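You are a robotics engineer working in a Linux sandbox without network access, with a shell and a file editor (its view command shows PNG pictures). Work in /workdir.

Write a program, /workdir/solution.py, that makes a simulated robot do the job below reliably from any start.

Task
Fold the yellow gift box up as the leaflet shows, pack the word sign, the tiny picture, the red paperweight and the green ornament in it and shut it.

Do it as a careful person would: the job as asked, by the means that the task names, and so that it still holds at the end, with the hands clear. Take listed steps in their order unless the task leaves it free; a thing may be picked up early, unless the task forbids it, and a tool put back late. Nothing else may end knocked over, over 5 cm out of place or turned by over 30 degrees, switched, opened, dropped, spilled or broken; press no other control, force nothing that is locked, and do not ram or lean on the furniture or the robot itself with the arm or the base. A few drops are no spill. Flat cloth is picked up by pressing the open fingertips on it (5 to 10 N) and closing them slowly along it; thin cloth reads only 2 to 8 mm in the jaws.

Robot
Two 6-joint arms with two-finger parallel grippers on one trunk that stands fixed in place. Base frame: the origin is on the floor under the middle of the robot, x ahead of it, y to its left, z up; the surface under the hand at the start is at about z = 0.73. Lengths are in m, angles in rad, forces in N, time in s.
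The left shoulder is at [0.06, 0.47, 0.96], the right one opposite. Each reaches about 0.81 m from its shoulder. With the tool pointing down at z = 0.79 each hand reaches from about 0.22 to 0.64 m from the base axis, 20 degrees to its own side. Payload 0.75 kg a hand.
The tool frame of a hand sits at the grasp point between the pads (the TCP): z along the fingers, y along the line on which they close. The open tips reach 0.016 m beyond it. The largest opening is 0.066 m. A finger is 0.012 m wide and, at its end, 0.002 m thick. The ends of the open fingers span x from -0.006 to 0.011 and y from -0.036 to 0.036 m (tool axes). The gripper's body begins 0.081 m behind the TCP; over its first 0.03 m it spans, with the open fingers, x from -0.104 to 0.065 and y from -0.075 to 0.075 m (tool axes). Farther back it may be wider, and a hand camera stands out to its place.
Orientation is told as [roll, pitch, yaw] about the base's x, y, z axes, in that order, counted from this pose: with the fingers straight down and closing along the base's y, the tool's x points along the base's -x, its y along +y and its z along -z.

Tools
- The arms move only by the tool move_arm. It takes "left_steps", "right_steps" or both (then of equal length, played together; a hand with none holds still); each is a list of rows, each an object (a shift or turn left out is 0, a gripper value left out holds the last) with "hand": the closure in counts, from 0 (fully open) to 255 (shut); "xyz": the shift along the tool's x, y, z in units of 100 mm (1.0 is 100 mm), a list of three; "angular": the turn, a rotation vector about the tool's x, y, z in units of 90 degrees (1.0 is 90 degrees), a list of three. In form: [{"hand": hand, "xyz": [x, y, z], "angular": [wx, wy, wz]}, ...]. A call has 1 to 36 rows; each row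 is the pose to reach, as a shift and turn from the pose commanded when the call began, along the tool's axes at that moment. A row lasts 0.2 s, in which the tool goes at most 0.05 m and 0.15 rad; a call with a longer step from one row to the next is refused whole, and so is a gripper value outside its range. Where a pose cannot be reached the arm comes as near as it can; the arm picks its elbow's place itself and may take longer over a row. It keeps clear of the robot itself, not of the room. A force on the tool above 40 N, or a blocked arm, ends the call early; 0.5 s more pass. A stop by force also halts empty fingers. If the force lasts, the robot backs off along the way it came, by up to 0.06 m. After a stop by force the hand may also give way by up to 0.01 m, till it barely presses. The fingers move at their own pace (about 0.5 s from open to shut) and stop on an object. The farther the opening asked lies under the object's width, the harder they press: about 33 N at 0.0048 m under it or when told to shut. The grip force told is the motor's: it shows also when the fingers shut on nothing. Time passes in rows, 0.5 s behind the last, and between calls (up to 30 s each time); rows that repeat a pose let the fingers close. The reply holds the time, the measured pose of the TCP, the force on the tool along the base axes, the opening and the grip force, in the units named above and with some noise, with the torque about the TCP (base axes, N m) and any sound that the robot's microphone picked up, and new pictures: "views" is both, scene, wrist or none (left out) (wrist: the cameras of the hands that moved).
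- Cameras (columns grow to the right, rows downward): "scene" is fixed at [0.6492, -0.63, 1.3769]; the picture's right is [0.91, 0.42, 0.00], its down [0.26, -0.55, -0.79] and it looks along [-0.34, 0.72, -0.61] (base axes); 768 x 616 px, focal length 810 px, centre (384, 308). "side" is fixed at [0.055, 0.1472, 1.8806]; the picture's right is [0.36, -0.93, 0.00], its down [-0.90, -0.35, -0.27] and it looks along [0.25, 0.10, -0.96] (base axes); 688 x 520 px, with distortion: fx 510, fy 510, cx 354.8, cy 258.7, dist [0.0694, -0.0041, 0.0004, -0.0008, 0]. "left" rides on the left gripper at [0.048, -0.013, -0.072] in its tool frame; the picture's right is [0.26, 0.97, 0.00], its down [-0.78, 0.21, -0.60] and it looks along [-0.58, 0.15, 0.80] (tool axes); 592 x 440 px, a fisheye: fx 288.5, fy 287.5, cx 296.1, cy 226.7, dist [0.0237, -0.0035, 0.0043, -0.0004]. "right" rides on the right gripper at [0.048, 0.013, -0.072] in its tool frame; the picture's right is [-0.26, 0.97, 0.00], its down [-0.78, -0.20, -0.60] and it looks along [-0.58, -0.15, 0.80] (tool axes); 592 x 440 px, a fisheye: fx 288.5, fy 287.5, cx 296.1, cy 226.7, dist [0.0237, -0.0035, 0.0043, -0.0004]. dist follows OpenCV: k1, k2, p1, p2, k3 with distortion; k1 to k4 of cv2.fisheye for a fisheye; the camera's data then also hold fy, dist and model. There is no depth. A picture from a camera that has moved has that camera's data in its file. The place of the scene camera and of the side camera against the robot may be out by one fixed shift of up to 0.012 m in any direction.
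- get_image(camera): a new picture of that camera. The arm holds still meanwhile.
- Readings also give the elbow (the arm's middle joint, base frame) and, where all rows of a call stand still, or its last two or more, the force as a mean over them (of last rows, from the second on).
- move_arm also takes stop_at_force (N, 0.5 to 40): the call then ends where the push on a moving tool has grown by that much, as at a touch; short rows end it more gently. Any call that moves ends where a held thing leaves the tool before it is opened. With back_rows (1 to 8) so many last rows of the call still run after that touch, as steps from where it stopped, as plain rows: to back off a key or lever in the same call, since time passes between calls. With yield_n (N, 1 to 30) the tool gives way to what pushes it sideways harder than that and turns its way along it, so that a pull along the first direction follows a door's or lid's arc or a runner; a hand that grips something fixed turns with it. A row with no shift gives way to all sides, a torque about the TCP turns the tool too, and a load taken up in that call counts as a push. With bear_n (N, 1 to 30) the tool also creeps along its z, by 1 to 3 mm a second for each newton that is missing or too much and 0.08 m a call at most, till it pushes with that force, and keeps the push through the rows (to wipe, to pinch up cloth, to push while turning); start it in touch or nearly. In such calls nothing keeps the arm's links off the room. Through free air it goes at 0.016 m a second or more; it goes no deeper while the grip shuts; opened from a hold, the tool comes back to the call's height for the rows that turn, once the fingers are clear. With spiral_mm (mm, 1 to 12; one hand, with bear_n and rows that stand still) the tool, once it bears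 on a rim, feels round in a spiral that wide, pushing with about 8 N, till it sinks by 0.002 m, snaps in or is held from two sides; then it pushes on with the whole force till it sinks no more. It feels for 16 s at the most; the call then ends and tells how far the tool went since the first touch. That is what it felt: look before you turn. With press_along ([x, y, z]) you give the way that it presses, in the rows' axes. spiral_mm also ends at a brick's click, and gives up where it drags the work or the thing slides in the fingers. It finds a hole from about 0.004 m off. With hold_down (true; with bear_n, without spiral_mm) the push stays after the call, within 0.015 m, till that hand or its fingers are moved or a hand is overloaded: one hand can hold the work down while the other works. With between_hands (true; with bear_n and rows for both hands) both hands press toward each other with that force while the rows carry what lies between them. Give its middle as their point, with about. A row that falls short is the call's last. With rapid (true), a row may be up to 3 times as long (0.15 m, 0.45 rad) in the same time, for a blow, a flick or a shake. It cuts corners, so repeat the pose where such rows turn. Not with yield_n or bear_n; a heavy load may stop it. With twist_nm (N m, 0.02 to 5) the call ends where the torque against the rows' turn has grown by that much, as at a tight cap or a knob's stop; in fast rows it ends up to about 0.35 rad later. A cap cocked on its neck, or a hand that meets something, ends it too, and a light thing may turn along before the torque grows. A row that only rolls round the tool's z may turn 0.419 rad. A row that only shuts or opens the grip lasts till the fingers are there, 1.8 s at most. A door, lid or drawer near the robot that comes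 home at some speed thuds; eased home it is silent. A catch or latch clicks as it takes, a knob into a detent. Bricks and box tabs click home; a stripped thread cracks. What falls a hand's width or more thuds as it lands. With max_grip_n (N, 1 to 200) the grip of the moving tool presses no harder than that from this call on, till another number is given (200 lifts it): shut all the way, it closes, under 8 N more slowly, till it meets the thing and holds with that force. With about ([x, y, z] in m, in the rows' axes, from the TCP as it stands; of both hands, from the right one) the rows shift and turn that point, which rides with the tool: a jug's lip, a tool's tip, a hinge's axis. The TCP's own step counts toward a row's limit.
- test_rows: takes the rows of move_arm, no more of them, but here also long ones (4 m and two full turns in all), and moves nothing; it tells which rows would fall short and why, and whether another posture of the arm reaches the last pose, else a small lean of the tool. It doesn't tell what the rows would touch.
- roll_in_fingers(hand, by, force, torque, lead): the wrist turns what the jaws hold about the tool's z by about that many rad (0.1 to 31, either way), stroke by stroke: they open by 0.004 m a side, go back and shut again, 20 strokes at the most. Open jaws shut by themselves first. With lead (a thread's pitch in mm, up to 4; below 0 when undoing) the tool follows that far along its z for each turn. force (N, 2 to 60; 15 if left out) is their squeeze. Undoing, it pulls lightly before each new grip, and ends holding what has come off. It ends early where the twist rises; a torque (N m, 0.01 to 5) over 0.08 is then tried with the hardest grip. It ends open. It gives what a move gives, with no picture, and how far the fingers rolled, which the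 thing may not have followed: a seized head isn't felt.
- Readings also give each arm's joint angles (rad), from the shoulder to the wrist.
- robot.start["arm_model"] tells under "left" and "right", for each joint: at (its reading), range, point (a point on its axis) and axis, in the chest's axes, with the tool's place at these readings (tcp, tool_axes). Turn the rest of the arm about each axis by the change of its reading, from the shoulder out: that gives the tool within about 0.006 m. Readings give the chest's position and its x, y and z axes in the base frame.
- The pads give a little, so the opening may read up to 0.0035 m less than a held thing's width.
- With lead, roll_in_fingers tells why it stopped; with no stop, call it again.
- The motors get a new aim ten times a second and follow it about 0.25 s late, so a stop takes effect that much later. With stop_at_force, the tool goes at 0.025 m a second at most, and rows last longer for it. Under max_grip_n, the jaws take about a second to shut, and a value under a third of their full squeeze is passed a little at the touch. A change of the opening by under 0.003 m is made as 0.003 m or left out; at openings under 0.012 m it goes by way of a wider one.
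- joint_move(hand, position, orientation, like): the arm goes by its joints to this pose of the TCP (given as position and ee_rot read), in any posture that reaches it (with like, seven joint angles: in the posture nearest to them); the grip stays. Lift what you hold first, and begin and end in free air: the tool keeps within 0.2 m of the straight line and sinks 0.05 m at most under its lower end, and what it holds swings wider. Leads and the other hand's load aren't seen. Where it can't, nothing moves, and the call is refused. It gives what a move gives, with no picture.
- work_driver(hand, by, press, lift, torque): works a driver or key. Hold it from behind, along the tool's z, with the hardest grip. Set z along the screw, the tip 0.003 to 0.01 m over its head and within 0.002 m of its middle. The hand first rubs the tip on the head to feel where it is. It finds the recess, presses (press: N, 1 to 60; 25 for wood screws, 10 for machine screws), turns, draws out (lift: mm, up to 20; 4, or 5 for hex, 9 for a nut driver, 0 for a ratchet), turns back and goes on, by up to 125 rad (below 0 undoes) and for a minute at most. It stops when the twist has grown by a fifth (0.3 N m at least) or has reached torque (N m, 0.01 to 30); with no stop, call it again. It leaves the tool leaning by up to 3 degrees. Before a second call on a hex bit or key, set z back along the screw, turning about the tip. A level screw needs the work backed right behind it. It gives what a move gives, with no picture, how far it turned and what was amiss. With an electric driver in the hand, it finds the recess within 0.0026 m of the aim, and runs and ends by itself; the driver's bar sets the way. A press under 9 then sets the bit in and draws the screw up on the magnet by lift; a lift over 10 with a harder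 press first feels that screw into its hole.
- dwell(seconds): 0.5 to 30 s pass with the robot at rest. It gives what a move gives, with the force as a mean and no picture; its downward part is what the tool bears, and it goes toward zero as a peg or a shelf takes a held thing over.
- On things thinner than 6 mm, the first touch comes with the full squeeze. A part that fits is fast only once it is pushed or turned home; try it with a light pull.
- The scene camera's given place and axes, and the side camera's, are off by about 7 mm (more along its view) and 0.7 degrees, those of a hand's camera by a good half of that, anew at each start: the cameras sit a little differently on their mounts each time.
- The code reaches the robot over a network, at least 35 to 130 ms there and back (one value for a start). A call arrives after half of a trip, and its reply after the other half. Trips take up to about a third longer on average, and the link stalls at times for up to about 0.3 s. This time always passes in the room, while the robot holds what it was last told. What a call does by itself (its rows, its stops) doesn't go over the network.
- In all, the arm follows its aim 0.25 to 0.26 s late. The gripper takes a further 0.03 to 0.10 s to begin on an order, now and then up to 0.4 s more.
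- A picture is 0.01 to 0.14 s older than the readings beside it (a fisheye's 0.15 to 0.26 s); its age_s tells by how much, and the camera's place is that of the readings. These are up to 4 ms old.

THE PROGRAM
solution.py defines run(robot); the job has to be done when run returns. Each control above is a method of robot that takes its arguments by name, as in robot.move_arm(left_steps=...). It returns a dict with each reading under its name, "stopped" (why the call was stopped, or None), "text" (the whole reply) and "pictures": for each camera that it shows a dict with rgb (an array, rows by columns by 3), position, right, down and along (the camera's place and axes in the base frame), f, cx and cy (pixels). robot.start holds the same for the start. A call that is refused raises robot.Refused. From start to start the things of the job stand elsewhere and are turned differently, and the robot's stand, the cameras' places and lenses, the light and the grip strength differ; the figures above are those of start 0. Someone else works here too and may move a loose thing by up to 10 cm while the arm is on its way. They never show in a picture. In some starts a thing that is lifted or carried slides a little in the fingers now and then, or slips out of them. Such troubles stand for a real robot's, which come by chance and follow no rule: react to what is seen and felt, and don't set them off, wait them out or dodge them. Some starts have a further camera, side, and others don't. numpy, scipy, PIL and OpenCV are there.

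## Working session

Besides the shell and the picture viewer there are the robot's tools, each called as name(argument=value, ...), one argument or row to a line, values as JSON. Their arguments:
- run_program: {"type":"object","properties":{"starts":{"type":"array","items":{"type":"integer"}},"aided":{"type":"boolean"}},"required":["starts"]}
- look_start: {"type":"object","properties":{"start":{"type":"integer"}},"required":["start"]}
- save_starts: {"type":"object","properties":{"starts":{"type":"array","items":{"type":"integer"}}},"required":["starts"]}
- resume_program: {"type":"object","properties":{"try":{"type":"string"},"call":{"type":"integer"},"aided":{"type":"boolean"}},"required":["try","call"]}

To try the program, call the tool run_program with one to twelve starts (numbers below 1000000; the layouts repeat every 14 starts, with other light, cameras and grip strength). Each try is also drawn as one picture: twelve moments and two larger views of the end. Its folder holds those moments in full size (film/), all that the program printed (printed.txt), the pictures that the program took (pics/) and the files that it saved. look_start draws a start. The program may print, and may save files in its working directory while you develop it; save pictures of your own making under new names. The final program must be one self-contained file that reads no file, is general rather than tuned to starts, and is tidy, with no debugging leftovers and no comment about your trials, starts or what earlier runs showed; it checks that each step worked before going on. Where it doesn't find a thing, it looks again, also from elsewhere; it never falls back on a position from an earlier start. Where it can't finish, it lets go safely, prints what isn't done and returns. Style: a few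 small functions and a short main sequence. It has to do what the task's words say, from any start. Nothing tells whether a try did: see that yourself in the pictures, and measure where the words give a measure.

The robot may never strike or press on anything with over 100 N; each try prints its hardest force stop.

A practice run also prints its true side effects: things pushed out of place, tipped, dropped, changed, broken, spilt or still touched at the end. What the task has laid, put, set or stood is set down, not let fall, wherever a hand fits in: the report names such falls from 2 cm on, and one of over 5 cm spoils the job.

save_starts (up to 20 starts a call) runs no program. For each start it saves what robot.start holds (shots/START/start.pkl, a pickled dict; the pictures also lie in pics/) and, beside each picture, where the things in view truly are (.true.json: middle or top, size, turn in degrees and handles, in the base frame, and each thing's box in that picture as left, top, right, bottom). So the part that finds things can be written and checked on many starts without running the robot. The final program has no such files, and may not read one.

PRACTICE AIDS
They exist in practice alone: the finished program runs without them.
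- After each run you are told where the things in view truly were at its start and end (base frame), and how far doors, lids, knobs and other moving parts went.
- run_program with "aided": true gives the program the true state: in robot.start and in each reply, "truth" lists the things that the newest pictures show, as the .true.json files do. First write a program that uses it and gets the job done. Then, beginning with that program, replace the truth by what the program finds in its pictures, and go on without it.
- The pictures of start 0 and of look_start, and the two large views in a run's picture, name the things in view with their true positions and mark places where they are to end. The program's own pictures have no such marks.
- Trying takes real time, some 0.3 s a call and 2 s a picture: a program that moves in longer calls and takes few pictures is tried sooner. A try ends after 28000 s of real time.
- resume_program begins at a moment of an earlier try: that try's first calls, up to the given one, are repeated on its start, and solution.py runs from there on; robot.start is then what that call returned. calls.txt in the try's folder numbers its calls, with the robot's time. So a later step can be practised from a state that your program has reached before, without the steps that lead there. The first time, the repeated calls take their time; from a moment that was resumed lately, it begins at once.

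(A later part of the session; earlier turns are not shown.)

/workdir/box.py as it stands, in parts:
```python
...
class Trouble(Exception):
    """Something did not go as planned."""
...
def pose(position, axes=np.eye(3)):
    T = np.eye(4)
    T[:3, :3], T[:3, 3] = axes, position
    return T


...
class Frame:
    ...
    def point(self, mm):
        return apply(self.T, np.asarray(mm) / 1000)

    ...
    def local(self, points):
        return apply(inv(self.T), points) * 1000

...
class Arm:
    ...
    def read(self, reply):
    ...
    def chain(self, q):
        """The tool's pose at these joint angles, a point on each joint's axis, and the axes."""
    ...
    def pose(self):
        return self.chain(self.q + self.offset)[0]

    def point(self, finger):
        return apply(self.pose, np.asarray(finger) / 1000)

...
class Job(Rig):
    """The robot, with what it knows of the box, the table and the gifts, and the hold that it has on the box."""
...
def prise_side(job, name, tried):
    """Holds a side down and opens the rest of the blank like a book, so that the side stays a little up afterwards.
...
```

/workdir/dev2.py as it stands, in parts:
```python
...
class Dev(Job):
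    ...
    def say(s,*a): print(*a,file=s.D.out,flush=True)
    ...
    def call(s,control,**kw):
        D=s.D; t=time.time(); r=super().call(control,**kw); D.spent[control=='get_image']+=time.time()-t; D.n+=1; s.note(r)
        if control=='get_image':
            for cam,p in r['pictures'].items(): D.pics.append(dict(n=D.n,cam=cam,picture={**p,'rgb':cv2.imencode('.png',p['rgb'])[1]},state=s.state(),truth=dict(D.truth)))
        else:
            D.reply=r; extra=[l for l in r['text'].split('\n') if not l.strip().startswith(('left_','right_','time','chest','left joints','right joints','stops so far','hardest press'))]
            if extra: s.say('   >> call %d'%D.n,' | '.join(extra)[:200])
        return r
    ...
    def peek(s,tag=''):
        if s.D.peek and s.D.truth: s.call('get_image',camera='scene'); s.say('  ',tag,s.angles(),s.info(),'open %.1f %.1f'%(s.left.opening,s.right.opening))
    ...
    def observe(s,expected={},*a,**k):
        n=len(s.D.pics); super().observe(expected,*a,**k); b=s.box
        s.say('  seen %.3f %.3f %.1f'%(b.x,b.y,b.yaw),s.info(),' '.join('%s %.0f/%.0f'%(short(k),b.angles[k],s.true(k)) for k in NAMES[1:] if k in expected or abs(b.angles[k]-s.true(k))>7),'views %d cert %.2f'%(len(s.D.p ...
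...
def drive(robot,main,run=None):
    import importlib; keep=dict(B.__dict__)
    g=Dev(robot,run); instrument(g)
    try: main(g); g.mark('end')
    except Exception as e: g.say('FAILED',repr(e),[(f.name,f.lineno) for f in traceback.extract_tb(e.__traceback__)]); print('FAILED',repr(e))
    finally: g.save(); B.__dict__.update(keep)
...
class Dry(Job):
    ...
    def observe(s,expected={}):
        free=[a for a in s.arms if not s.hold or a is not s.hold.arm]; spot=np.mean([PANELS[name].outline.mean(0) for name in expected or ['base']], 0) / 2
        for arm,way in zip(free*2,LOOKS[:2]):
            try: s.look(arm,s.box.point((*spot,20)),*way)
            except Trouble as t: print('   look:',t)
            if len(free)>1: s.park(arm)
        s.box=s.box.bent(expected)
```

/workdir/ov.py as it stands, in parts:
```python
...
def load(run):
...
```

```bash
cd /workdir && cut -c1-200 runs/074_start8/log.txt | grep -v '^== [a-z_]* *: call' | cut -c1-170; sed -n 1,3p runs/074_start12/calls.txt | cut -c1-300; ls runs/074_start12 runs/074_start12/film
```

```text
survey 0.379 0.159 -83.8 (0.382 0.159 -84.0 tilt 0) 1793
== prise_side right side: call 30, 85 s, real 79 (moves 45 pics 17)
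  settle 28 left 0,[ 0.1  0.  -1. ]x+0,5.5 hold [102.   0.] [-0.4  0.2 -0.9]
  seen 0.381 0.159 -85.0 (0.384 0.159 -85.0 tilt 0) RS 14/12 views 2 cert 0.87 call 59
== prise_side left side: call 59, 168 s, real 133 (moves 94 pics 19)
  settle 29 right 0,[-0.5  0.  -0.9]x+0,2 hold [-102.    0.] [ 0.1  0.1 -1. ]
  seen 0.380 0.159 -84.4 (0.384 0.160 -85.0 tilt 0) LS 15/14 views 2 cert 0.89 call 88
== fold_side left side: call 88, 252 s, real 239 (moves 194 pics 21)
  settle 26 left y10,[ 0.6  0.  -0.8]x+0 hold [35.  0.] [-0.5  0.3 -0.8]
   held LS157 LFE-68 LBE-68 LW1 RS16 RBE1 RW2 (0.385 0.160 -85.0 tilt 0) open 35.7 0.0
  seen 0.380 0.160 -84.6 (0.384 0.161 -85.0 tilt 0) LS 94/94 LFE -40/-38 LBE -39/-38 views 2 cert 0.89 call 112
== fold_side right side: call 112, 340 s, real 345 (moves 287 pics 24)
  settle 24 right y-30,[-0.6  0.  -0.8]x+0 hold [-10.  20.] [ 0.4 -0.2 -0.9]
   held LS94 LFE-38 LBE-38 LW1 RS157 RFE-66 RBE-66 RW2 (0.385 0.161 -85.0 tilt 0) open 0.0 35.7
  seen 0.383 0.159 -85.2 (0.386 0.160 -85.0 tilt 0) RS 94/94 RFE -38/-37 RBE -37/-37 views 2 cert 0.86 call 138
== fold_ear right front ear: call 138, 445 s, real 479 (moves 400 pics 28)
  seen 0.363 0.141 -28.5 (0.366 0.141 -29.0 tilt 0) LS 94/87 views 2 cert 0.79 call 155
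  settle 27 right [ 0.   0.5 -0.9]x-0 hold [ 0. 20.] [ 0.2 -0.3 -0.9]
   held LS87 LFE-38 LBE-38 LW1 RS84 RFE155 RBE-37 RW1 (0.367 0.141 -29.0 tilt 0) open 0.0 0.0
  seen 0.366 0.139 -28.6 (0.369 0.139 -29.0 tilt 0) LS 94/87 RS 82/82 RFE 92/93 views 2 cert 0.83 call 181
== fold_ear right back ear: call 181, 602 s, real 647 (moves 540 pics 33)
  settle 27 left [ 0.  -0.5 -0.9]x+0 hold [  0. -20.] [-0.   0.6 -0.8]
   held LS87 LFE-38 LBE-38 LW1 RS87 RFE93 RBE157 RW1 (0.369 0.139 -29.0 tilt 0) open 0.0 0.0
  seen 0.366 0.139 -28.8 (0.369 0.139 -29.0 tilt 0) LS 94/87 RS 86/86 RBE 95/94 views 2 cert 0.82 call 207
== fold_ear left back ear: call 207, 696 s, real 737 (moves 611 pics 36)
  settle 27 left [ 0.  -0.6 -0.8]x-1 hold [  0. -20.] [-0.   0.6 -0.8]
   held LS84 LFE-37 LBE144 LW1 RS86 RFE92 RBE94 RW1 (0.370 0.140 -29.0 tilt 0) open 0.0 0.0
  seen 0.366 0.139 -28.4 (0.370 0.140 -29.0 tilt 0) LS 85/84 LBE 88/86 views 2 cert 0.87 call 234
== fold_ear left front ear: call 234, 803 s, real 809 (moves 669 pics 38)
  seen 0.419 0.164 -24.1 (0.422 0.164 -24.0 tilt 0)  views 2 cert 0.84 call 249
  settle 13 right [-0.2  0.6 -0.8]x-1 hold [ 0. 20.] [ 0.3 -0.3 -0.9]
   held LS89 LFE149 LBE86 LW1 RS86 RFE92 RBE94 RW1 (0.423 0.163 -24.0 tilt 0) open 0.0 0.0
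  seen 0.420 0.163 -24.2 (0.424 0.163 -24.0 tilt 0) LS 89/89 LFE 87/89 views 2 cert 0.90 call 275
== fold_front front: call 275, 953 s, real 909 (moves 747 pics 43)
  seen 0.344 0.078 -22.2 (0.346 0.079 -22.0 tilt 0)  views 2 cert 0.82 call 290
  settle 11 right 0,[-0.4  0.6 -0.7]x-1,-1 hold [-86.  30.] [ 0.  -0.3 -0.9]
   held FW18 WT128 IW8 LID1 LS88 LFE99 LBE86 LW1 RS87 RFE98 RBE94 RW1 (0.354 0.085 -19.0 tilt 0) open 2.0 0.0
  seen 0.350 0.085 -20.1 (0.353 0.083 -20.0 tilt 0) FW 38/7 WT 0/76 views 2 cert 0.76 call 312
  seen 0.348 0.080 -21.7 (0.352 0.080 -22.0 tilt 0) FW 31/6 WT 86/72 IW 99/3 views 2 cert 0.79 call 358
== fold_front front: call 358, 1178 s, real 1079 (moves 887 pics 49)
  settle 17 right 0,[-0.4  0.6 -0.7]x-1,-1 hold [-86.  20.] [ 0.  -0.6 -0.8]
   held FW16 WT134 IW8 LID1 LS88 LFE103 LBE86 LW1 RS88 RFE103 RBE94 RW1 (0.352 0.080 -22.0 tilt 0) open 1.7 0.0
  seen 0.348 0.080 -21.9 (0.351 0.079 -22.0 tilt 0) FW 8/6 IW 99/4 views 2 cert 0.80 call 380
  TROUBLE the front wall did not come up [('fold_front', 1352)]
  PRINT front: the front wall did not come up; trying again
  seen 0.349 0.079 -22.0 (0.351 0.079 -22.0 tilt 0) FW 9/6 WT 103/80 IW 87/4 views 2 cert 0.81 call 392
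== fold_front front: call 392, 1305 s, real 1167 (moves 958 pics 53)
  settle 17 right 0,[-0.4  0.6 -0.7]x-1,-1 hold [-86.  20.] [ 0.  -0.6 -0.8]
   held FW10 WT130 IW7 LID1 LS88 LFE89 LBE86 LW1 RS88 RFE93 RBE94 RW1 (0.351 0.076 -22.0 tilt 0) open 1.7 0.0
  seen 0.348 0.077 -22.7 (0.351 0.076 -23.0 tilt 0) FW 8/6 WT 103/60 IW 87/1 views 2 cert 0.80 call 414
  TROUBLE the front wall did not come up [('fold_front', 1352)]
  PRINT front: the front wall did not come up; trying again
  seen 0.347 0.076 -22.7 (0.351 0.076 -23.0 tilt 0) FW 10/6 WT 106/60 IW 78/1 views 2 cert 0.85 call 426
== fold_front front: call 426, 1427 s, real 1251 (moves 1028 pics 57)
  settle 13 right 0,[-0.4  0.6 -0.7]x-1,-1 hold [-86.  20.] [ 0.  -0.6 -0.8]
   held FW16 WT134 IW8 LID1 LS89 LFE102 LBE86 LW1 RS88 RFE101 RBE93 RW1 (0.351 0.075 -23.0 tilt 0) open 1.7 0.0
  seen 0.348 0.075 -22.7 (0.351 0.075 -23.0 tilt 0) FW 8/6 WT 106/79 IW 78/4 views 2 cert 0.80 call 448
  TROUBLE the front wall did not come up [('fold_front', 1352)]
  PRINT front: the front wall did not come up; trying again
  seen 0.348 0.074 -22.9 (0.351 0.075 -23.0 tilt 0) FW 9/6 WT 103/79 IW 80/4 views 2 cert 0.80 call 460
== fold_front front: call 460, 1549 s, real 1340 (moves 1097 pics 61)
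  seen 0.355 0.095 -21.6 (0.358 0.094 -22.0 tilt 0) WT 103/79 IW 80/4 views 2 cert 0.80 call 475
  settle 11 right -15,[-0.2  0.7 -0.7]x-1,-1 hold [-86.  30.] [ 0.  -0.6 -0.8]
   held FW16 WT133 IW7 LID1 LS88 LFE99 LBE86 LW1 RS88 RFE99 RBE93 RW1 (0.358 0.094 -22.0 tilt 0) open 1.7 0.0
  seen 0.355 0.093 -21.6 (0.358 0.094 -22.0 tilt 0) FW 8/6 WT 103/79 IW 80/4 views 2 cert 0.79 call 497
  TROUBLE the front wall did not come up [('fold_front', 1352)]
  PRINT front: the front wall did not come up; trying again
  seen 0.355 0.093 -22.0 (0.358 0.093 -22.0 tilt 0) FW 9/6 WT 96/79 IW 94/4 views 2 cert 0.82 call 509
FAILED Trouble('the crease of the front is not folded') [('drive', 87), ('main', 4), ('fold_front_wall', 1688), ('insist', 1672)]
1 2.8 s move_arm
2 5.8 s move_arm
3 5.8 s get_image
runs/074_start12:
calls.txt
film
film.png
log.pkl
log.txt
pics
pics.pkl
printed.txt
solution.py

runs/074_start12/film:
00_0s.png
01_23s.png
02_53s.png
03_95s.png
04_125s.png
05_158s.png
06_205s.png
07_264s.png
08_332s.png
09_485s.png
10_602s.png
11_730s.png
```

```bash
cd /workdir && python3 - <<'E'
import re
s=open('dev2.py').read()
s=s.replace("""            if extra: s.say(""","""            if getattr(D,'trace',0):
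                for a in s.arms:
                    if a.name+'_steps' in kw:
                        R=s.box.T[:3,:3].T; f=[s.box.local(a.point((0,k*a.opening/2,16))).round(1) for k in (1,-1)]
                        s.say('    t%d %s rows %d'%(D.n,a.name[0],len(kw[a.name+'_steps'])),*f[:1+(a.opening>1)],'F',(R@r[a.name+'_wrist_force']).round(),'o %.1f g %.1f'%(a.opening,r[a.name+'_grasp_force']),'miss',(R@(a.pose[:3,3]-a.chain(a.goal+a.offset)[0][:3,3])*1000).round(1))
            if extra: s.say(""")
open('dev2.py','w').write(s)
E
cat > solution.py <<'E'
import sys; sys.path.insert(0,'/workdir')
from dev2 import *
def sw(g):
    g.D.trace=1
    bear=g.bear
    def b(arm,poses,forces,*a,**k):
        if len(poses)<12: return bear(arm,poses,forces,*a,**k)
        g.say('q',arm.q,'bias',arm.bias,'offset',arm.offset)
        for T,f in zip(poses,forces): bear(arm,[T],[f],*a,**k)
    g.bear=b
    B.prise_side(g,'right side',0)
def pr(g):
    g.D.trace=1; g.D.peek_all=1
    B.prise_side(g,'right side',0); g.observe()
def run(robot):
    t=robot.start['time']
    if abs(t-88)<1: drive(robot,sw,'074_start0')
    else: drive(robot,pr,'074_start1')
E
sed -n 30p runs/074_start0/calls.txt; sed -n 30p runs/074_start1/calls.txt
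```

```text
30 88.0 s move_arm
30 90.5 s move_arm
```

resume_program(
  try="runs/074_start0",
  call=30,
  aided=true,
)

```text
start 0: the program ran to its end; ended at 88 s after 0 calls; force stops 0; side effects: none; picture: runs/075_start0/film.png
truly, at the start (base frame, m): yellow gift box middle [0.325, 0.118, 0.731], turned -18.0 degrees; word sign middle [0.516, -0.037, 0.75], turned -32.0 degrees; yellow gift box inside top [0.326, 0.119, 0.733], turned -18.0 degrees; tiny picture middle [0.594, -0.103, 0.748], turned -46.0 degrees; red paperweight middle [0.451, -0.113, 0.751], turned -24.0 degrees; green ornament middle [0.526, -0.171, 0.75], turned -58.0 degrees; yellow gift box back wall middle [0.353, 0.204, 0.731], turned to -0.0 degrees (shut 90.0, open 0.0); yellow gift box right side middle [0.425, 0.085, 0.731], turned to 0.0 degrees (shut 90.0, open 0.0); yellow gift box inner wall middle [0.284, -0.012, 0.731], turned to 0.0 degrees (shut 90.0, open 0.0); yellow gift box front wall middle [0.297, 0.032, 0.731], turned to -0.0 degrees (shut 90.0, open 0.0); yellow gift box left side middle [0.225, 0.15, 0.731], turned to 0.0 degrees (shut 90.0, open 0.0); yellow gift box right front ear middle [0.397, -0.002, 0.731], turned to 0.0 degrees (shut 90.0, open 0.0); yellow gift box wall top middle [0.29, 0.01, 0.731], turned to -0.0 degrees (shut 90.0, open 0.0); yellow gift box right back ear middle [0.452, 0.171, 0.731], turned to 0.0 degrees (shut 90.0, open 0.0); yellow gift box left back ear middle [0.253, 0.235, 0.731], turned to 0.0 degrees (shut 90.0, open 0.0); yellow gift box left front ear middle [0.197, 0.063, 0.731], turned to 0.0 degrees (shut 90.0, open 0.0)
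truly, at the end (base frame, m): yellow gift box middle [0.325, 0.118, 0.731], turned -18.0 degrees; word sign middle [0.516, -0.037, 0.75], turned -32.0 degrees; yellow gift box inside top [0.326, 0.119, 0.733], turned -18.0 degrees; tiny picture middle [0.594, -0.103, 0.748], turned -46.0 degrees; red paperweight middle [0.451, -0.113, 0.751], turned -24.0 degrees; green ornament middle [0.526, -0.171, 0.75], turned -58.0 degrees; yellow gift box left lid wing middle [0.288, 0.316, 0.731], turned to 0.0 degrees (shut 90.0, open 0.0); yellow gift box lid middle [0.379, 0.284, 0.731], turned to 0.0 degrees (shut 90.0, open 0.0); yellow gift box left back ear middle [0.253, 0.235, 0.731], turned to 0.0 degrees (shut 90.0, open 0.0); yellow gift box back wall middle [0.353, 0.204, 0.731], turned to -0.0 degrees (shut 90.0, open 0.0); yellow gift box lid flap middle [0.403, 0.361, 0.731], turned to 0.0 degrees (shut 90.0, open 0.0); yellow gift box left side middle [0.225, 0.15, 0.731], turned to 0.0 degrees (shut 90.0, open 0.0); yellow gift box right lid wing middle [0.47, 0.258, 0.731], turned to 0.0 degrees (shut 90.0, open 0.0); yellow gift box right back ear middle [0.452, 0.171, 0.731], turned to 0.0 degrees (shut 90.0, open 0.0); yellow gift box right side middle [0.425, 0.085, 0.731], turned to 0.0 degrees (shut 90.0, open 0.0); yellow gift box left front ear middle [0.197, 0.063, 0.731], turned to 0.0 degrees (shut 90.0, open 0.0)
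truly, parts that move: yellow gift box back wall turns from 90 (shut) to 0 (open) degrees: -0 at the start, -0 to -0 on the way, -0 at the end; yellow gift box right side turns from 90 (shut) to 0 (open) degrees: 0 at the start, 0 to 0 on the way, 0 at the end; yellow gift box inner wall turns from 90 (shut) to 0 (open) degrees: 0 at the start, 0 to 0 on the way, 0 at the end; yellow gift box front wall turns from 90 (shut) to 0 (open) degrees: -0 at the start, -0 to -0 on the way, -0 at the end; yellow gift box left side turns from 90 (shut) to 0 (open) degrees: 0 at the start, 0 to 0 on the way, 0 at the end; yellow gift box right front ear turns from 90 (shut) to 0 (open) degrees: 0 at the start, 0 to 0 on the way, 0 at the end; yellow gift box wall top turns from 90 (shut) to 0 (open) degrees: -0 at the start, -0 to -0 on the way, -0 at the end; yellow gift box right back ear turns from 90 (shut) to 0 (open) degrees: 0 at the start, 0 to 0 on the way, 0 at the end
FAILED AttributeError("Can't get local object 'sw.<locals>.b'")
```

resume_program(
  try="runs/074_start1",
  call=30,
  aided=true,
)

```text
start 1: the program ran to its end; ended at 180 s after 30 calls; force stops 0; side effects: none; picture: runs/076_start1/film.png
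truly, at the start (base frame, m): yellow gift box middle [0.292, 0.093, 0.731], turned -47.0 degrees; word sign middle [0.559, -0.056, 0.75], turned -60.0 degrees; yellow gift box inside top [0.293, 0.094, 0.733], turned -47.0 degrees; tiny picture middle [0.596, -0.151, 0.748], turned -74.0 degrees; red paperweight middle [0.466, -0.092, 0.751], turned -52.0 degrees; green ornament middle [0.504, -0.179, 0.75], turned -86.0 degrees; yellow gift box back wall middle [0.358, 0.154, 0.731], turned to -0.0 degrees (shut 90.0, open 0.0); yellow gift box right back ear middle [0.429, 0.076, 0.731], turned to 0.0 degrees (shut 90.0, open 0.0); yellow gift box right side middle [0.363, 0.015, 0.731], turned to 0.0 degrees (shut 90.0, open 0.0); yellow gift box left back ear middle [0.287, 0.231, 0.731], turned to 0.0 degrees (shut 90.0, open 0.0); yellow gift box lid middle [0.421, 0.211, 0.731], turned to -0.0 degrees (shut 90.0, open 0.0); yellow gift box left side middle [0.221, 0.17, 0.731], turned to 0.0 degrees (shut 90.0, open 0.0); yellow gift box right front ear middle [0.296, -0.046, 0.731], turned to 0.0 degrees (shut 90.0, open 0.0); yellow gift box front wall middle [0.225, 0.032, 0.731], turned to -0.0 degrees (shut 90.0, open 0.0); yellow gift box right lid wing middle [0.488, 0.143, 0.731], turned to 0.0 degrees (shut 90.0, open 0.0); yellow gift box left lid wing middle [0.358, 0.283, 0.731], turned to 0.0 degrees (shut 90.0, open 0.0)
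truly, at the end (base frame, m): yellow gift box middle [0.292, 0.093, 0.732], turned -47.0 degrees; word sign middle [0.559, -0.056, 0.75], turned -60.0 degrees; yellow gift box inside top [0.293, 0.094, 0.733], turned -47.0 degrees; tiny picture middle [0.596, -0.151, 0.748], turned -74.0 degrees; red paperweight middle [0.466, -0.092, 0.751], turned -52.0 degrees; green ornament middle [0.504, -0.179, 0.75], turned -86.0 degrees; yellow gift box left lid wing middle [0.358, 0.284, 0.732], turned to -0.0 degrees (shut 90.0, open 0.0); yellow gift box left back ear middle [0.286, 0.231, 0.732], turned to 0.1 degrees (shut 90.0, open 0.0); yellow gift box left side middle [0.22, 0.171, 0.732], turned to 1.1 degrees (shut 90.0, open 0.0); yellow gift box lid middle [0.421, 0.212, 0.732], turned to 0.0 degrees (shut 90.0, open 0.0); yellow gift box back wall middle [0.358, 0.154, 0.732], turned to -0.0 degrees (shut 90.0, open 0.0); yellow gift box lid flap middle [0.48, 0.266, 0.732], turned to -0.0 degrees (shut 90.0, open 0.0); yellow gift box left front ear middle [0.153, 0.108, 0.732], turned to -0.1 degrees (shut 90.0, open 0.0); yellow gift box right lid wing middle [0.487, 0.143, 0.732], turned to 0.8 degrees (shut 90.0, open 0.0); yellow gift box right back ear middle [0.428, 0.076, 0.732], turned to 0.9 degrees (shut 90.0, open 0.0); yellow gift box right front ear middle [0.295, -0.046, 0.732], turned to 0.1 degrees (shut 90.0, open 0.0)
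truly, parts that move: yellow gift box back wall turns from 90 (shut) to 0 (open) degrees: -0 at the start, -0 to 0.1 on the way, -0 at the end; yellow gift box right back ear turns from 90 (shut) to 0 (open) degrees: 0 at the start, 0 to 0.9 on the way, 0.9 at the end; yellow gift box right side turns from 90 (shut) to 0 (open) degrees: 0 at the start, 0 to 0 on the way, -0 at the end; yellow gift box left back ear turns from 90 (shut) to 0 (open) degrees: 0 at the start, 0 to 0.2 on the way, 0.1 at the end; yellow gift box lid turns from 90 (shut) to 0 (open) degrees: -0 at the start, -0 to 0.3 on the way, 0 at the end; yellow gift box left side turns from 90 (shut) to 0 (open) degrees: 0 at the start, -0.1 to 1.1 on the way, 1.1 at the end; yellow gift box right front ear turns from 90 (shut) to 0 (open) degrees: 0 at the start, 0 to 0.1 on the way, 0.1 at the end; yellow gift box front wall turns from 90 (shut) to 0 (open) degrees: -0 at the start, -0 to 0.2 on the way, 0.2 at the end
```

```bash
cd /workdir; cut -c1-170 runs/076_start1/log.txt | sed -n 4,26p; sed -i 's/    g.bear=b/    Dev.bear=lambda s,*a,**k:b(*a,**k)/; s/    bear=g.bear/    bear=lambda *a,**k:Job.bear(g,*a,**k)/' solution.py
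```

```text
    t31 r rows 27 [98.5 54.3 81.1] F [  4. -13.   2.] o 0.0 g 17.6 miss [-1.2 -0.7  0.5]
    t32 r rows 7 [99.4 53.6 24.8] F [ 2. -8.  4.] o 0.0 g 18.4 miss [-0.4 -1.3 -0.7]
    t33 r rows 4 [99.  56.2 12.2] F [  2. -10.   3.] o 0.0 g 17.4 miss [-0.8  1.2  1.6]
    t34 r rows 9 [99.9 56.   5. ] F [  6. -10.  22.] o 0.0 g 17.5 miss [ 0.1  1.  -0.6]
    t35 l rows 16 [-129.2   51.2   74.5] [-63.5  50.8  82.4] F [2. 0. 5.] o 66.1 g 0.0 miss [ 0.9  0.9 -0.6]
    t36 l rows 7 [-129.7   50.8   20. ] [-64.1  51.1  28.2] F [2. 1. 4.] o 66.1 g 0.0 miss [0.3 0.9 0. ]
    t37 l rows 5 [-131.9   50.     4.6] [-66.2  50.2  12.2] F [-4.  0.  5.] o 66.1 g 0.0 miss [-1.7  0.1 -0.6]
    t38 l rows 5 [-130.7   49.8   -0.3] [-65.   50.    7.3] F [-5.  1.  6.] o 66.1 g 0.0 miss [-0.5 -0.1 -0.5]
    t39 l rows 11 [-125.2   49.3   -0.3] [-75.   49.2   5.2] F [-4. -0.  8.] o 50.5 g 3.4 miss [-2.7 -0.8 -0.9]
    t40 l rows 36 [-74.3  49.  126.2] [-34.1  49.  131.6] F [-0. -1. -7.] o 40.6 g 0.1 miss [ -5.5  -1.  -10.2]
    t41 l rows 3 [-66.5  49.4 136.3] [-26.3  49.4 141.8] F [-8.  0. -1.] o 40.6 g 0.0 miss [ 2.3 -0.5 -0.1]
   held LS1 RBE1 RW1 (0.292 0.093 -47.0 tilt 0) open 40.6 0.0
    t44 l rows 14 [-108.4   50.    18.8] [-68.2  49.9  24.6] F [ 3. -0.  4.] o 40.6 g 0.1 miss [8.2 0.  3.6]
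    t45 l rows 3 [-122.8   49.4   16.7] [-58.1  49.4  26.5] F [ 7. -1. -5.] o 65.5 g 0.1 miss [ 1.7 -0.6 -0.1]
    t46 l rows 4 [-136.    49.8   18. ] [-71.2  49.7  27.9] F [ 8.  0. -5.] o 65.5 g 0.1 miss [1.8 0.4 1.3]
    t47 l rows 1 [-135.7   49.7   18.4] [-71.   49.6  28.5] F [ 3. -0. -7.] o 65.5 g 0.2 miss [ 0.2 -0.1  0.5]
    t48 l rows 6 [-134.    49.1   68.9] [-69.3  49.3  79.2] F [ 1.  1. -7.] o 65.5 g 0.2 miss [ 1.8 -0.5  1.1]
    t49 l rows 5 [-133.3   48.7   69.6] [-68.6  48.9  80.1] F [ 0.  0. -6.] o 65.5 g 0.1 miss [ 0.7 -0.4  0.8]
    t50 l rows 8 [-144.5   48.7  137.7] [-79.9  49.  148.3] F [-1.  0. -6.] o 65.5 g 0.0 miss [ 0.5 -0.9 -0.1]
    t51 l rows 15 [-168.3  161.1  234. ] [-120.6  116.2  234.6] F [ 0. -1. -6.] o 65.5 g 0.1 miss [-0.2 -1.4  0.3]
    t52 r rows 5 [98.1 57.6  5. ] F [ 1. -8.  4.] o 0.0 g 17.5 miss [-1.2  1.2  0.1]
    t53 r rows 8 [112.7  28.6  67.3] F [-2. 14. -5.] o 0.0 g 18.0 miss [ 1.3 -0.5 -1. ]
    t54 r rows 25 [ 290.5 -271.   233. ] F [0. 8. 0.] o 0.0 g 18.0 miss [-1.2  0.8 -1. ]
```

resume_program(
  try="runs/074_start0",
  call=30,
  aided=true,
)

```text
start 0: the program ran to its end; ended at 110 s after 10 calls; force stops 1, the hardest at 43 N; side effects: none; picture: runs/077_start0/film.png
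truly, at the start (base frame, m): yellow gift box middle [0.325, 0.118, 0.731], turned -18.0 degrees; word sign middle [0.516, -0.037, 0.75], turned -32.0 degrees; yellow gift box inside top [0.326, 0.119, 0.733], turned -18.0 degrees; tiny picture middle [0.594, -0.103, 0.748], turned -46.0 degrees; red paperweight middle [0.451, -0.113, 0.751], turned -24.0 degrees; green ornament middle [0.526, -0.171, 0.75], turned -58.0 degrees; yellow gift box back wall middle [0.353, 0.204, 0.731], turned to -0.0 degrees (shut 90.0, open 0.0); yellow gift box right side middle [0.425, 0.085, 0.731], turned to 0.0 degrees (shut 90.0, open 0.0); yellow gift box inner wall middle [0.284, -0.012, 0.731], turned to 0.0 degrees (shut 90.0, open 0.0); yellow gift box front wall middle [0.297, 0.032, 0.731], turned to -0.0 degrees (shut 90.0, open 0.0); yellow gift box left side middle [0.225, 0.15, 0.731], turned to 0.0 degrees (shut 90.0, open 0.0); yellow gift box right front ear middle [0.397, -0.002, 0.731], turned to 0.0 degrees (shut 90.0, open 0.0); yellow gift box wall top middle [0.29, 0.01, 0.731], turned to -0.0 degrees (shut 90.0, open 0.0); yellow gift box right back ear middle [0.452, 0.171, 0.731], turned to 0.0 degrees (shut 90.0, open 0.0); yellow gift box left back ear middle [0.253, 0.235, 0.731], turned to 0.0 degrees (shut 90.0, open 0.0); yellow gift box left front ear middle [0.197, 0.063, 0.731], turned to 0.0 degrees (shut 90.0, open 0.0)
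truly, at the end (base frame, m): yellow gift box middle [0.325, 0.118, 0.731], turned -18.0 degrees; word sign middle [0.516, -0.037, 0.75], turned -32.0 degrees; yellow gift box inside top [0.326, 0.119, 0.733], turned -18.0 degrees; tiny picture middle [0.594, -0.103, 0.748], turned -46.0 degrees; red paperweight middle [0.451, -0.113, 0.751], turned -24.0 degrees; green ornament middle [0.526, -0.171, 0.75], turned -58.0 degrees; yellow gift box left lid wing middle [0.289, 0.316, 0.732], turned to 0.0 degrees (shut 90.0, open 0.0); yellow gift box front wall middle [0.298, 0.032, 0.732], turned to 0.0 degrees (shut 90.0, open 0.0); yellow gift box wall top middle [0.291, 0.01, 0.732], turned to -0.0 degrees (shut 90.0, open 0.0); yellow gift box lid middle [0.379, 0.285, 0.732], turned to -0.0 degrees (shut 90.0, open 0.0); yellow gift box inner wall middle [0.284, -0.011, 0.732], turned to -0.0 degrees (shut 90.0, open 0.0); yellow gift box left back ear middle [0.253, 0.235, 0.732], turned to 0.0 degrees (shut 90.0, open 0.0); yellow gift box lid flap middle [0.403, 0.361, 0.731], turned to -0.0 degrees (shut 90.0, open 0.0); yellow gift box left side middle [0.225, 0.15, 0.732], turned to 0.0 degrees (shut 90.0, open 0.0); yellow gift box left front ear middle [0.197, 0.063, 0.732], turned to 0.0 degrees (shut 90.0, open 0.0); yellow gift box right side middle [0.425, 0.086, 0.732], turned to 0.0 degrees (shut 90.0, open 0.0)
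truly, parts that move: yellow gift box back wall turns from 90 (shut) to 0 (open) degrees: -0 at the start, -0 to -0 on the way, 0 at the end; yellow gift box right side turns from 90 (shut) to 0 (open) degrees: 0 at the start, 0 to 0 on the way, 0 at the end; yellow gift box inner wall turns from 90 (shut) to 0 (open) degrees: 0 at the start, 0 to 0 on the way, -0 at the end; yellow gift box front wall turns from 90 (shut) to 0 (open) degrees: -0 at the start, -0 to -0 on the way, 0 at the end; yellow gift box left side turns from 90 (shut) to 0 (open) degrees: 0 at the start, 0 to 0 on the way, 0 at the end; yellow gift box right front ear turns from 90 (shut) to 0 (open) degrees: 0 at the start, 0 to 0 on the way, 0 at the end; yellow gift box wall top turns from 90 (shut) to 0 (open) degrees: -0 at the start, -0 to -0 on the way, -0 at the end; yellow gift box right back ear turns from 90 (shut) to 0 (open) degrees: 0 at the start, 0 to 0 on the way, 0 at the end
FAILED Trouble('a hand was stopped by force')
```

```bash
cd /workdir && cut -c1-170 runs/077_start0/log.txt | sed -n 4,32p
```

```text
    t31 r rows 16 [  2.4 -42.6  78.5] F [ -3. -15.   1.] o 0.0 g 25.8 miss [2.1 0.8 0.2]
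    t32 r rows 7 [  1.  -44.6  23. ] F [1. 3. 3.] o 0.0 g 25.8 miss [ 0.7 -1.3 -0.3]
    t33 r rows 4 [ -1.2 -42.7   8.3] F [ -2. -14.   3.] o 0.0 g 25.5 miss [-1.4  0.6 -0. ]
    t34 r rows 9 [ -0.3 -42.    2.4] F [-1. -8. 14.] o 0.0 g 25.3 miss [-0.6  1.3 -0.9]
    t35 l rows 18 [-120.1  187.2   75.2] [-64.6 187.   81.8] F [ 2. -1.  4.] o 55.9 g 0.1 miss [ 0.4 -2.8  0.1]
    t36 l rows 7 [-120.9  188.3   19.5] [-65.4 188.2  26.1] F [ 1. -0.  5.] o 55.9 g 0.1 miss [-0.4 -1.7 -0.6]
    t37 l rows 4 [-121.7  188.6    5.6] [-66.1 188.2  12. ] F [ 1. -1.  4.] o 55.9 g 0.0 miss [-1.1 -1.6  0.4]
    t38 l rows 5 [-120.9  189.4   -0. ] [-64.9 189.5   6.8] F [-1. -0. 13.] o 56.4 g 1.3 miss [-0.1 -0.5 -0. ]
q [ 0.568  0.286  2.508 -0.093  0.192  1.923] bias [-0.003 -0.003  0.004 -0.017 -0.009  0.015] offset [-0.002  0.007 -0.007 -0.041  0.04   0.041]
    t39 l rows 2 [-120.5  189.5   -0.1] [-63.  189.    5.6] F [-21.   3.  25.] o 57.8 g 5.0 miss [-6.7 -0.7 -0.6]
    t40 l rows 2 [-121.6  189.1   -0.2] [-56.  187.6   5.9] F [ 3. -1.  9.] o 65.9 g 0.0 miss [-16.7  -6.1  -0.5]
   >> call 40 stopped in row 2 (left hand): the force on the tool passed its limit at 43 N (the readings are from after the stop); the commanded pose is now the measured 
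  TROUBLE a hand was stopped by force [('swivel', 1132), ('<lambda>', 10), ('b', 9)]
  TROUBLE a hand was stopped by force [('prise_side', 1198), ('w', 62), ('settle', 1148)]
FAILED Trouble('a hand was stopped by force') [('drive', 92), ('sw', 11), ('w', 70), ('prise_side', 1198), ('w', 62), ('settle', 1148), ('w', 70), ('swivel', 1132), ('<la
```

```bash
cd /workdir; cat booktest.py | head -50
```

```text
def opposite(name): return ('left' if side_of(name) > 0 else 'right') + ' side'
def cover(name, along):
    flap = Flap(opposite(name), along); flap.crease, flap.length = Flap(name, along).crease, 210.5
    return flap
def plan_book(job, box, name):
    plans = []
    for y in (0, -25, 25, -50, 50):
        options = []
        for flip, tilt in product((1, -1), (7,)):
            flap = cover(name, y); R = lean(flap.inward, tilt, Y * flip)
            up = [box.tool(flap.under(a, flap.length + 4), R, fingertip(R, -flap.inward, 55)) for a in (0, 12, 24, 36)]
            options.append((abs(y) / 25, (flap, R), up, 55))
        plans.append(plan(job, options, lambda arm: presses(job, box, arm, [(x * side_of(name), y) for x in (102,)])))
    return max(plans, key=lambda found: found.worth)
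def book(job, arm, flap, R, top=36, G=4.5):
    box, finger = job.box, fingertip(R, -flap.inward, OPEN)
    start = box.tool(flap.under(0, flap.length + 4), R, finger)
    job.descend(arm, start, OPEN)
    job.bear(arm, [moved(start, Z * h) for h in (3, 1, 0, -1)], [-Z * f for f in (0, 0, 1, 3)], finger)
    floor, arm.grip = box.local(arm.point(finger))[2], 0
    job.bear(arm, [moved(start, -Z)] * 10, [-Z * 3] * 10, finger, max_grip_n=G)
    seated, finger, arm.goal = arm.opening, fingertip(R, -flap.inward, arm.opening), arm.q
    error = (*box.local(arm.point(finger))[:2], floor) - flap.under(0, flap.length); job.say('  seat %.1f'%seated,error.round(1)); job.mark('seated')
    def arc(angles):
        forces = [box.way(flap.out(a + 90) * min(a / 2 - 1.5, 0.8) - flap.out(a) * 5.5) for a in angles]
        job.bear(arm, [box.tool(flap.under(a, flap.length) + error, R, finger) for a in angles], forces, finger)
        p=box.local(arm.point(fingertip(R, -flap.inward, arm.opening)))-flap.crease-error; u=-p@flap.inward
        job.peek('a%d: r%.1f a%.0f y%.1f'%(angles[-1],np.hypot(u,p[2])-flap.length,np.degrees(np.arctan2(p[2]+1.5,u)),p[1]))
    for angles in (np.r_[0,0,0:3:0.3],np.r_[3:12.1:1],np.r_[13.5:24.1:1.5],np.r_[26:top+1:2]):
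        arc(angles)
        if seated - arm.opening > 22: break
    else:
        job.wait(8); arc(np.r_[top:3:-3])
    T = arm.pose
    job.go(arm, T, grip=OPEN, rest=2, free=False, max_grip_n=200)
    job.go(arm, moved(T, box.way(-flap.inward * 12)), step=8)
    job.rise(arm, 40); job.peek('rest')
if __name__=='__main__':
    from multiprocessing import Pool
    def f(n):
        g=Dry(n); o='%d (%.3f %.3f %.0f)'%(n,g.box.x,g.box.y,g.box.yaw)
        for h in HANDS:
            p=plan_book(g,g.box,h+' side'); q=plan_side(g,g.box,h+' side')
            o+=' | %s: book %.0f %s y%s fold %.0f %s'%(h,p.worth,p.arm and p.arm.name,p.arm and p.choice[0].crease[1],q.worth,q.arm and q.arm.name)
        return o
    for r in Pool(2).map(f,sorted(pickle.load(open('tables.pkl','rb')))): print(r)
```

```bash
cd /workdir && cat > solution.py <<'E'
import sys; sys.path.insert(0,'/workdir')
from dev2 import *
def pr(g):
    g.D.trace=1; g.D.peek_all=1
    def b(s,arm,poses,forces,*a,**k):
        if len(poses)<25: return Job.bear(s,arm,poses,forces,*a,**k)
        g.say('q',arm.q,'bias',arm.bias,'offset',arm.offset,'heading',arm.heading)
        for T,f in list(zip(poses,forces))[2:11]:
            Job.bear(s,arm,[T],[f],*a,**k); g.peek(str(arm.heading))
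        raise Trouble('enough')
    Dev.bear=b
    B.prise_side(g,'right side',0); g.observe()
def run(robot):
    drive(robot,pr,'074_start1')
E
```

```text
(no output)
```

resume_program(
  try="runs/074_start1",
  call=30,
  aided=true,
)

```text
start 1: the program ran to its end; ended at 127 s after 27 calls; force stops 0; side effects: gift box right side is still touched; gift box left side is still touched; picture: runs/078_start1/film.png
truly, at the start (base frame, m): yellow gift box middle [0.292, 0.093, 0.731], turned -47.0 degrees; word sign middle [0.559, -0.056, 0.75], turned -60.0 degrees; yellow gift box inside top [0.293, 0.094, 0.733], turned -47.0 degrees; tiny picture middle [0.596, -0.151, 0.748], turned -74.0 degrees; red paperweight middle [0.466, -0.092, 0.751], turned -52.0 degrees; green ornament middle [0.504, -0.179, 0.75], turned -86.0 degrees; yellow gift box back wall middle [0.358, 0.154, 0.731], turned to -0.0 degrees (shut 90.0, open 0.0); yellow gift box right back ear middle [0.429, 0.076, 0.731], turned to 0.0 degrees (shut 90.0, open 0.0); yellow gift box right side middle [0.363, 0.015, 0.731], turned to 0.0 degrees (shut 90.0, open 0.0); yellow gift box left back ear middle [0.287, 0.231, 0.731], turned to 0.0 degrees (shut 90.0, open 0.0); yellow gift box lid middle [0.421, 0.211, 0.731], turned to -0.0 degrees (shut 90.0, open 0.0); yellow gift box left side middle [0.221, 0.17, 0.731], turned to 0.0 degrees (shut 90.0, open 0.0); yellow gift box right front ear middle [0.296, -0.046, 0.731], turned to 0.0 degrees (shut 90.0, open 0.0); yellow gift box front wall middle [0.225, 0.032, 0.731], turned to -0.0 degrees (shut 90.0, open 0.0); yellow gift box right lid wing middle [0.488, 0.143, 0.731], turned to 0.0 degrees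 (shut 90.0, open 0.0); yellow gift box left lid wing middle [0.358, 0.283, 0.731], turned to 0.0 degrees (shut 90.0, open 0.0)
truly, at the end (base frame, m): yellow gift box middle [0.292, 0.093, 0.734], turned -47.0 degrees; word sign middle [0.559, -0.056, 0.75], turned -60.0 degrees; yellow gift box inside top [0.293, 0.094, 0.736], turned -47.0 degrees; tiny picture middle [0.596, -0.151, 0.748], turned -74.0 degrees; red paperweight middle [0.466, -0.092, 0.751], turned -52.0 degrees; green ornament middle [0.504, -0.179, 0.75], turned -86.0 degrees; yellow gift box left back ear middle [0.287, 0.231, 0.737], turned to 0.0 degrees (shut 90.0, open 0.0); yellow gift box right back ear middle [0.429, 0.077, 0.732], turned to 0.5 degrees (shut 90.0, open 0.0); yellow gift box right side middle [0.363, 0.016, 0.731], turned to 1.7 degrees (shut 90.0, open 0.0); yellow gift box left side middle [0.221, 0.171, 0.737], turned to 0.0 degrees (shut 90.0, open 0.0); yellow gift box back wall middle [0.359, 0.154, 0.734], turned to 0.6 degrees (shut 90.0, open 0.0); yellow gift box left lid wing middle [0.358, 0.284, 0.738], turned to -0.0 degrees (shut 90.0, open 0.0); yellow gift box right lid wing middle [0.488, 0.143, 0.732], turned to 0.0 degrees (shut 90.0, open 0.0); yellow gift box right front ear middle [0.296, -0.046, 0.732], turned to 0.1 degrees (shut 90.0, open 0.0); yellow gift box left front ear middle [0.154, 0.109, 0.737], turned to -0.0 degrees (shut 90.0, open 0.0); yellow gift box lid middle [0.421, 0.212, 0.735], turned to -0.0 degrees (shut 90.0, open 0.0)
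truly, parts that move: yellow gift box back wall turns from 90 (shut) to 0 (open) degrees: -0 at the start, -0 to 0.6 on the way, 0.6 at the end; yellow gift box right back ear turns from 90 (shut) to 0 (open) degrees: 0 at the start, 0 to 0.5 on the way, 0.5 at the end; yellow gift box right side turns from 90 (shut) to 0 (open) degrees: 0 at the start, 0 to 1.7 on the way, 1.7 at the end; yellow gift box left back ear turns from 90 (shut) to 0 (open) degrees: 0 at the start, 0 to 0 on the way, 0 at the end; yellow gift box lid turns from 90 (shut) to 0 (open) degrees: -0 at the start, -0 to -0 on the way, -0 at the end; yellow gift box left side turns from 90 (shut) to 0 (open) degrees: 0 at the start, 0 to 0 on the way, 0 at the end; yellow gift box right front ear turns from 90 (shut) to 0 (open) degrees: 0 at the start, 0 to 0.1 on the way, 0.1 at the end; yellow gift box front wall turns from 90 (shut) to 0 (open) degrees: -0 at the start, -0 to -0 on the way, -0 at the end
FAILED Trouble('enough')
```

```bash
cd /workdir && cut -c1-170 runs/078_start1/log.txt | sed -n 11,34p
```

```text
    t38 l rows 5 [-132.    49.5   -0.3] [-66.3  49.6   7.2] F [-5. -0.  8.] o 66.1 g 0.0 miss [-1.8 -0.4 -0.6]
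    t39 l rows 11 [-131.5   49.7   -0.2] [-70.1  49.8   6.4] F [-5.  0. 14.] o 61.8 g 3.0 miss [-3.4 -0.3 -0.3]
q [ 0.94   0.388  2.272 -0.009  0.339  1.677] bias [-0.    -0.002  0.001  0.004 -0.002 -0.003] offset [-0.02   0.009 -0.01  -0.026  0.037  0.034] heading [ 0.336  1.    -
    t40 l rows 2 [-131.5   49.8   -0.2] [-69.8  49.6   6.5] F [-14.   0.  12.] o 62.1 g 3.7 miss [-3.2 -0.4 -0.2]
   [ 0.336  1.    -0.034 -0.336 -1.     0.434]  (0.292 0.093 -47.0 tilt 0) open 62.1 0.0
    t42 l rows 2 [-124.8   49.8    1.3] [-70.   49.3   7.7] F [-1. -0. -6.] o 55.1 g 3.8 miss [-0.1 -0.4  0. ]
   [ 0.337 -1.     0.114 -0.066  1.     0.146]  (0.292 0.093 -47.0 tilt 0) open 55.1 0.0
    t44 l rows 2 [-124.8   49.8    1.4] [-70.1  49.4   7.8] F [-0. -2. -6.] o 55.1 g 3.1 miss [-0.2 -0.4 -1. ]
   [ 0.337 -1.     0.231  0.201  1.    -0.141]  (0.292 0.093 -47.0 tilt 0) open 55.1 0.0
    t46 l rows 2 [-124.8   49.9    1.9] [-70.1  49.5   8.5] F [ 2.  0. -9.] o 55.1 g 2.9 miss [-0.2 -0.2 -1.5]
   [ 0.335 -1.     0.317  0.466  1.    -0.426]  (0.292 0.093 -47.0 tilt 0) open 55.1 0.0
    t48 l rows 2 [-124.7   49.7    2.9] [-70.   49.3   9.6] F [  1.  -0. -10.] o 55.1 g 3.5 miss [-0.2 -0.5 -1.6]
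   [ 0.332 -1.     0.373  0.727  1.    -0.71 ] RS1 (0.292 0.093 -47.0 tilt 1) open 55.1 0.0
    t50 l rows 2 [-124.7   50.     4.6] [-70.1  49.6  11.3] F [  0.  -0. -10.] o 55.1 g 3.8 miss [-0.2 -0.2 -1. ]
   [ 0.327 -1.     0.397  0.985  1.    -0.993] RS1 (0.292 0.093 -47.0 tilt 1) open 55.1 0.0
    t52 l rows 2 [-124.7   49.8    5.3] [-70.   49.4  12. ] F [ 1. -1. -8.] o 55.1 g 3.4 miss [-0.2 -0.3 -1.4]
   [ 0.32  -1.     0.391  1.     1.    -1.   ] RS1 (0.292 0.093 -47.0 tilt 1) open 55.1 0.0
    t54 l rows 2 [-124.8   50.2    6.7] [-74.9  50.2  12.2] F [-1.  0. -5.] o 50.2 g 3.5 miss [-2.6  0.2 -1.7]
   [ 0.312 -1.     0.353  1.     1.    -1.   ] BW1 RS2 (0.292 0.093 -47.0 tilt 2) open 50.2 0.0
    t56 l rows 2 [-124.8   50.2    6.8] [-74.9  50.2  12.4] F [-3.  1. -8.] o 50.2 g 4.0 miss [-2.6  0.2 -2.6]
   [ 0.302 -1.     0.285  1.     1.    -1.   ] BW1 RS2 (0.292 0.093 -47.0 tilt 2) open 50.2 0.0
  TROUBLE enough [('prise_side', 1208), ('b', 10)]
FAILED Trouble('enough') [('drive', 92), ('pr', 12), ('w', 70), ('prise_side', 1208), ('b', 10)]
```

```bash
cd /workdir && cat mont.py && python3 - <<'E'
from dev2 import *
import mont
P=pickle.load(open('runs/074_start5/pics.pkl','rb'))
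print([(p['n'],p['cam']) for p in P[-20:]])
ims=[cv2.resize(cv2.imdecode(p['picture']['rgb'],1)[...,::-1],(444,330)) for p in P[-12:]]
cv2.imwrite('pics/m.png',np.vstack([np.hstack(ims[i:i+4]) for i in (0,4,8)]))
E
```

```text
import cv2, numpy as np, sys
def mont(paths,out,cols=2,w=None,labels=None):
    ims=[cv2.imread(p) if isinstance(p,str) else p for p in paths]
    w=w or ims[0].shape[1]
    ims=[cv2.resize(i,(w,int(i.shape[0]*w/i.shape[1])),interpolation=cv2.INTER_AREA if w<i.shape[1] else cv2.INTER_CUBIC) for i in ims]
    h=max(i.shape[0] for i in ims)
    ims=[np.pad(i,((0,h-i.shape[0]),(0,0),(0,0))) for i in ims]
    for k,(i,p) in enumerate(zip(ims,paths)):
        t=labels[k] if labels else (p.split('/')[-1][:-4] if isinstance(p,str) else str(k))
        cv2.putText(i,t,(4,16),0,0.55,(0,0,255),2)
    while len(ims)%cols: ims.append(np.zeros_like(ims[0]))
    cv2.imwrite(out,np.vstack([np.hstack(ims[i:i+cols]) for i in range(0,len(ims),cols)]))
if __name__=='__main__':
    mont(sys.argv[3:],'pics/m.png',int(sys.argv[1]),int(sys.argv[2]))
[(692, 'right'), (704, 'left'), (707, 'right'), (710, 'right'), (712, 'right'), (714, 'right'), (716, 'right'), (718, 'right'), (720, 'right'), (722, 'right'), (724, 'right'), (726, 'right'), (728, 'right'), (730, 'right'), (732, 'right'), (734, 'right'), (736, 'right'), (738, 'right'), (740, 'right'), (742, 'right')]
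```

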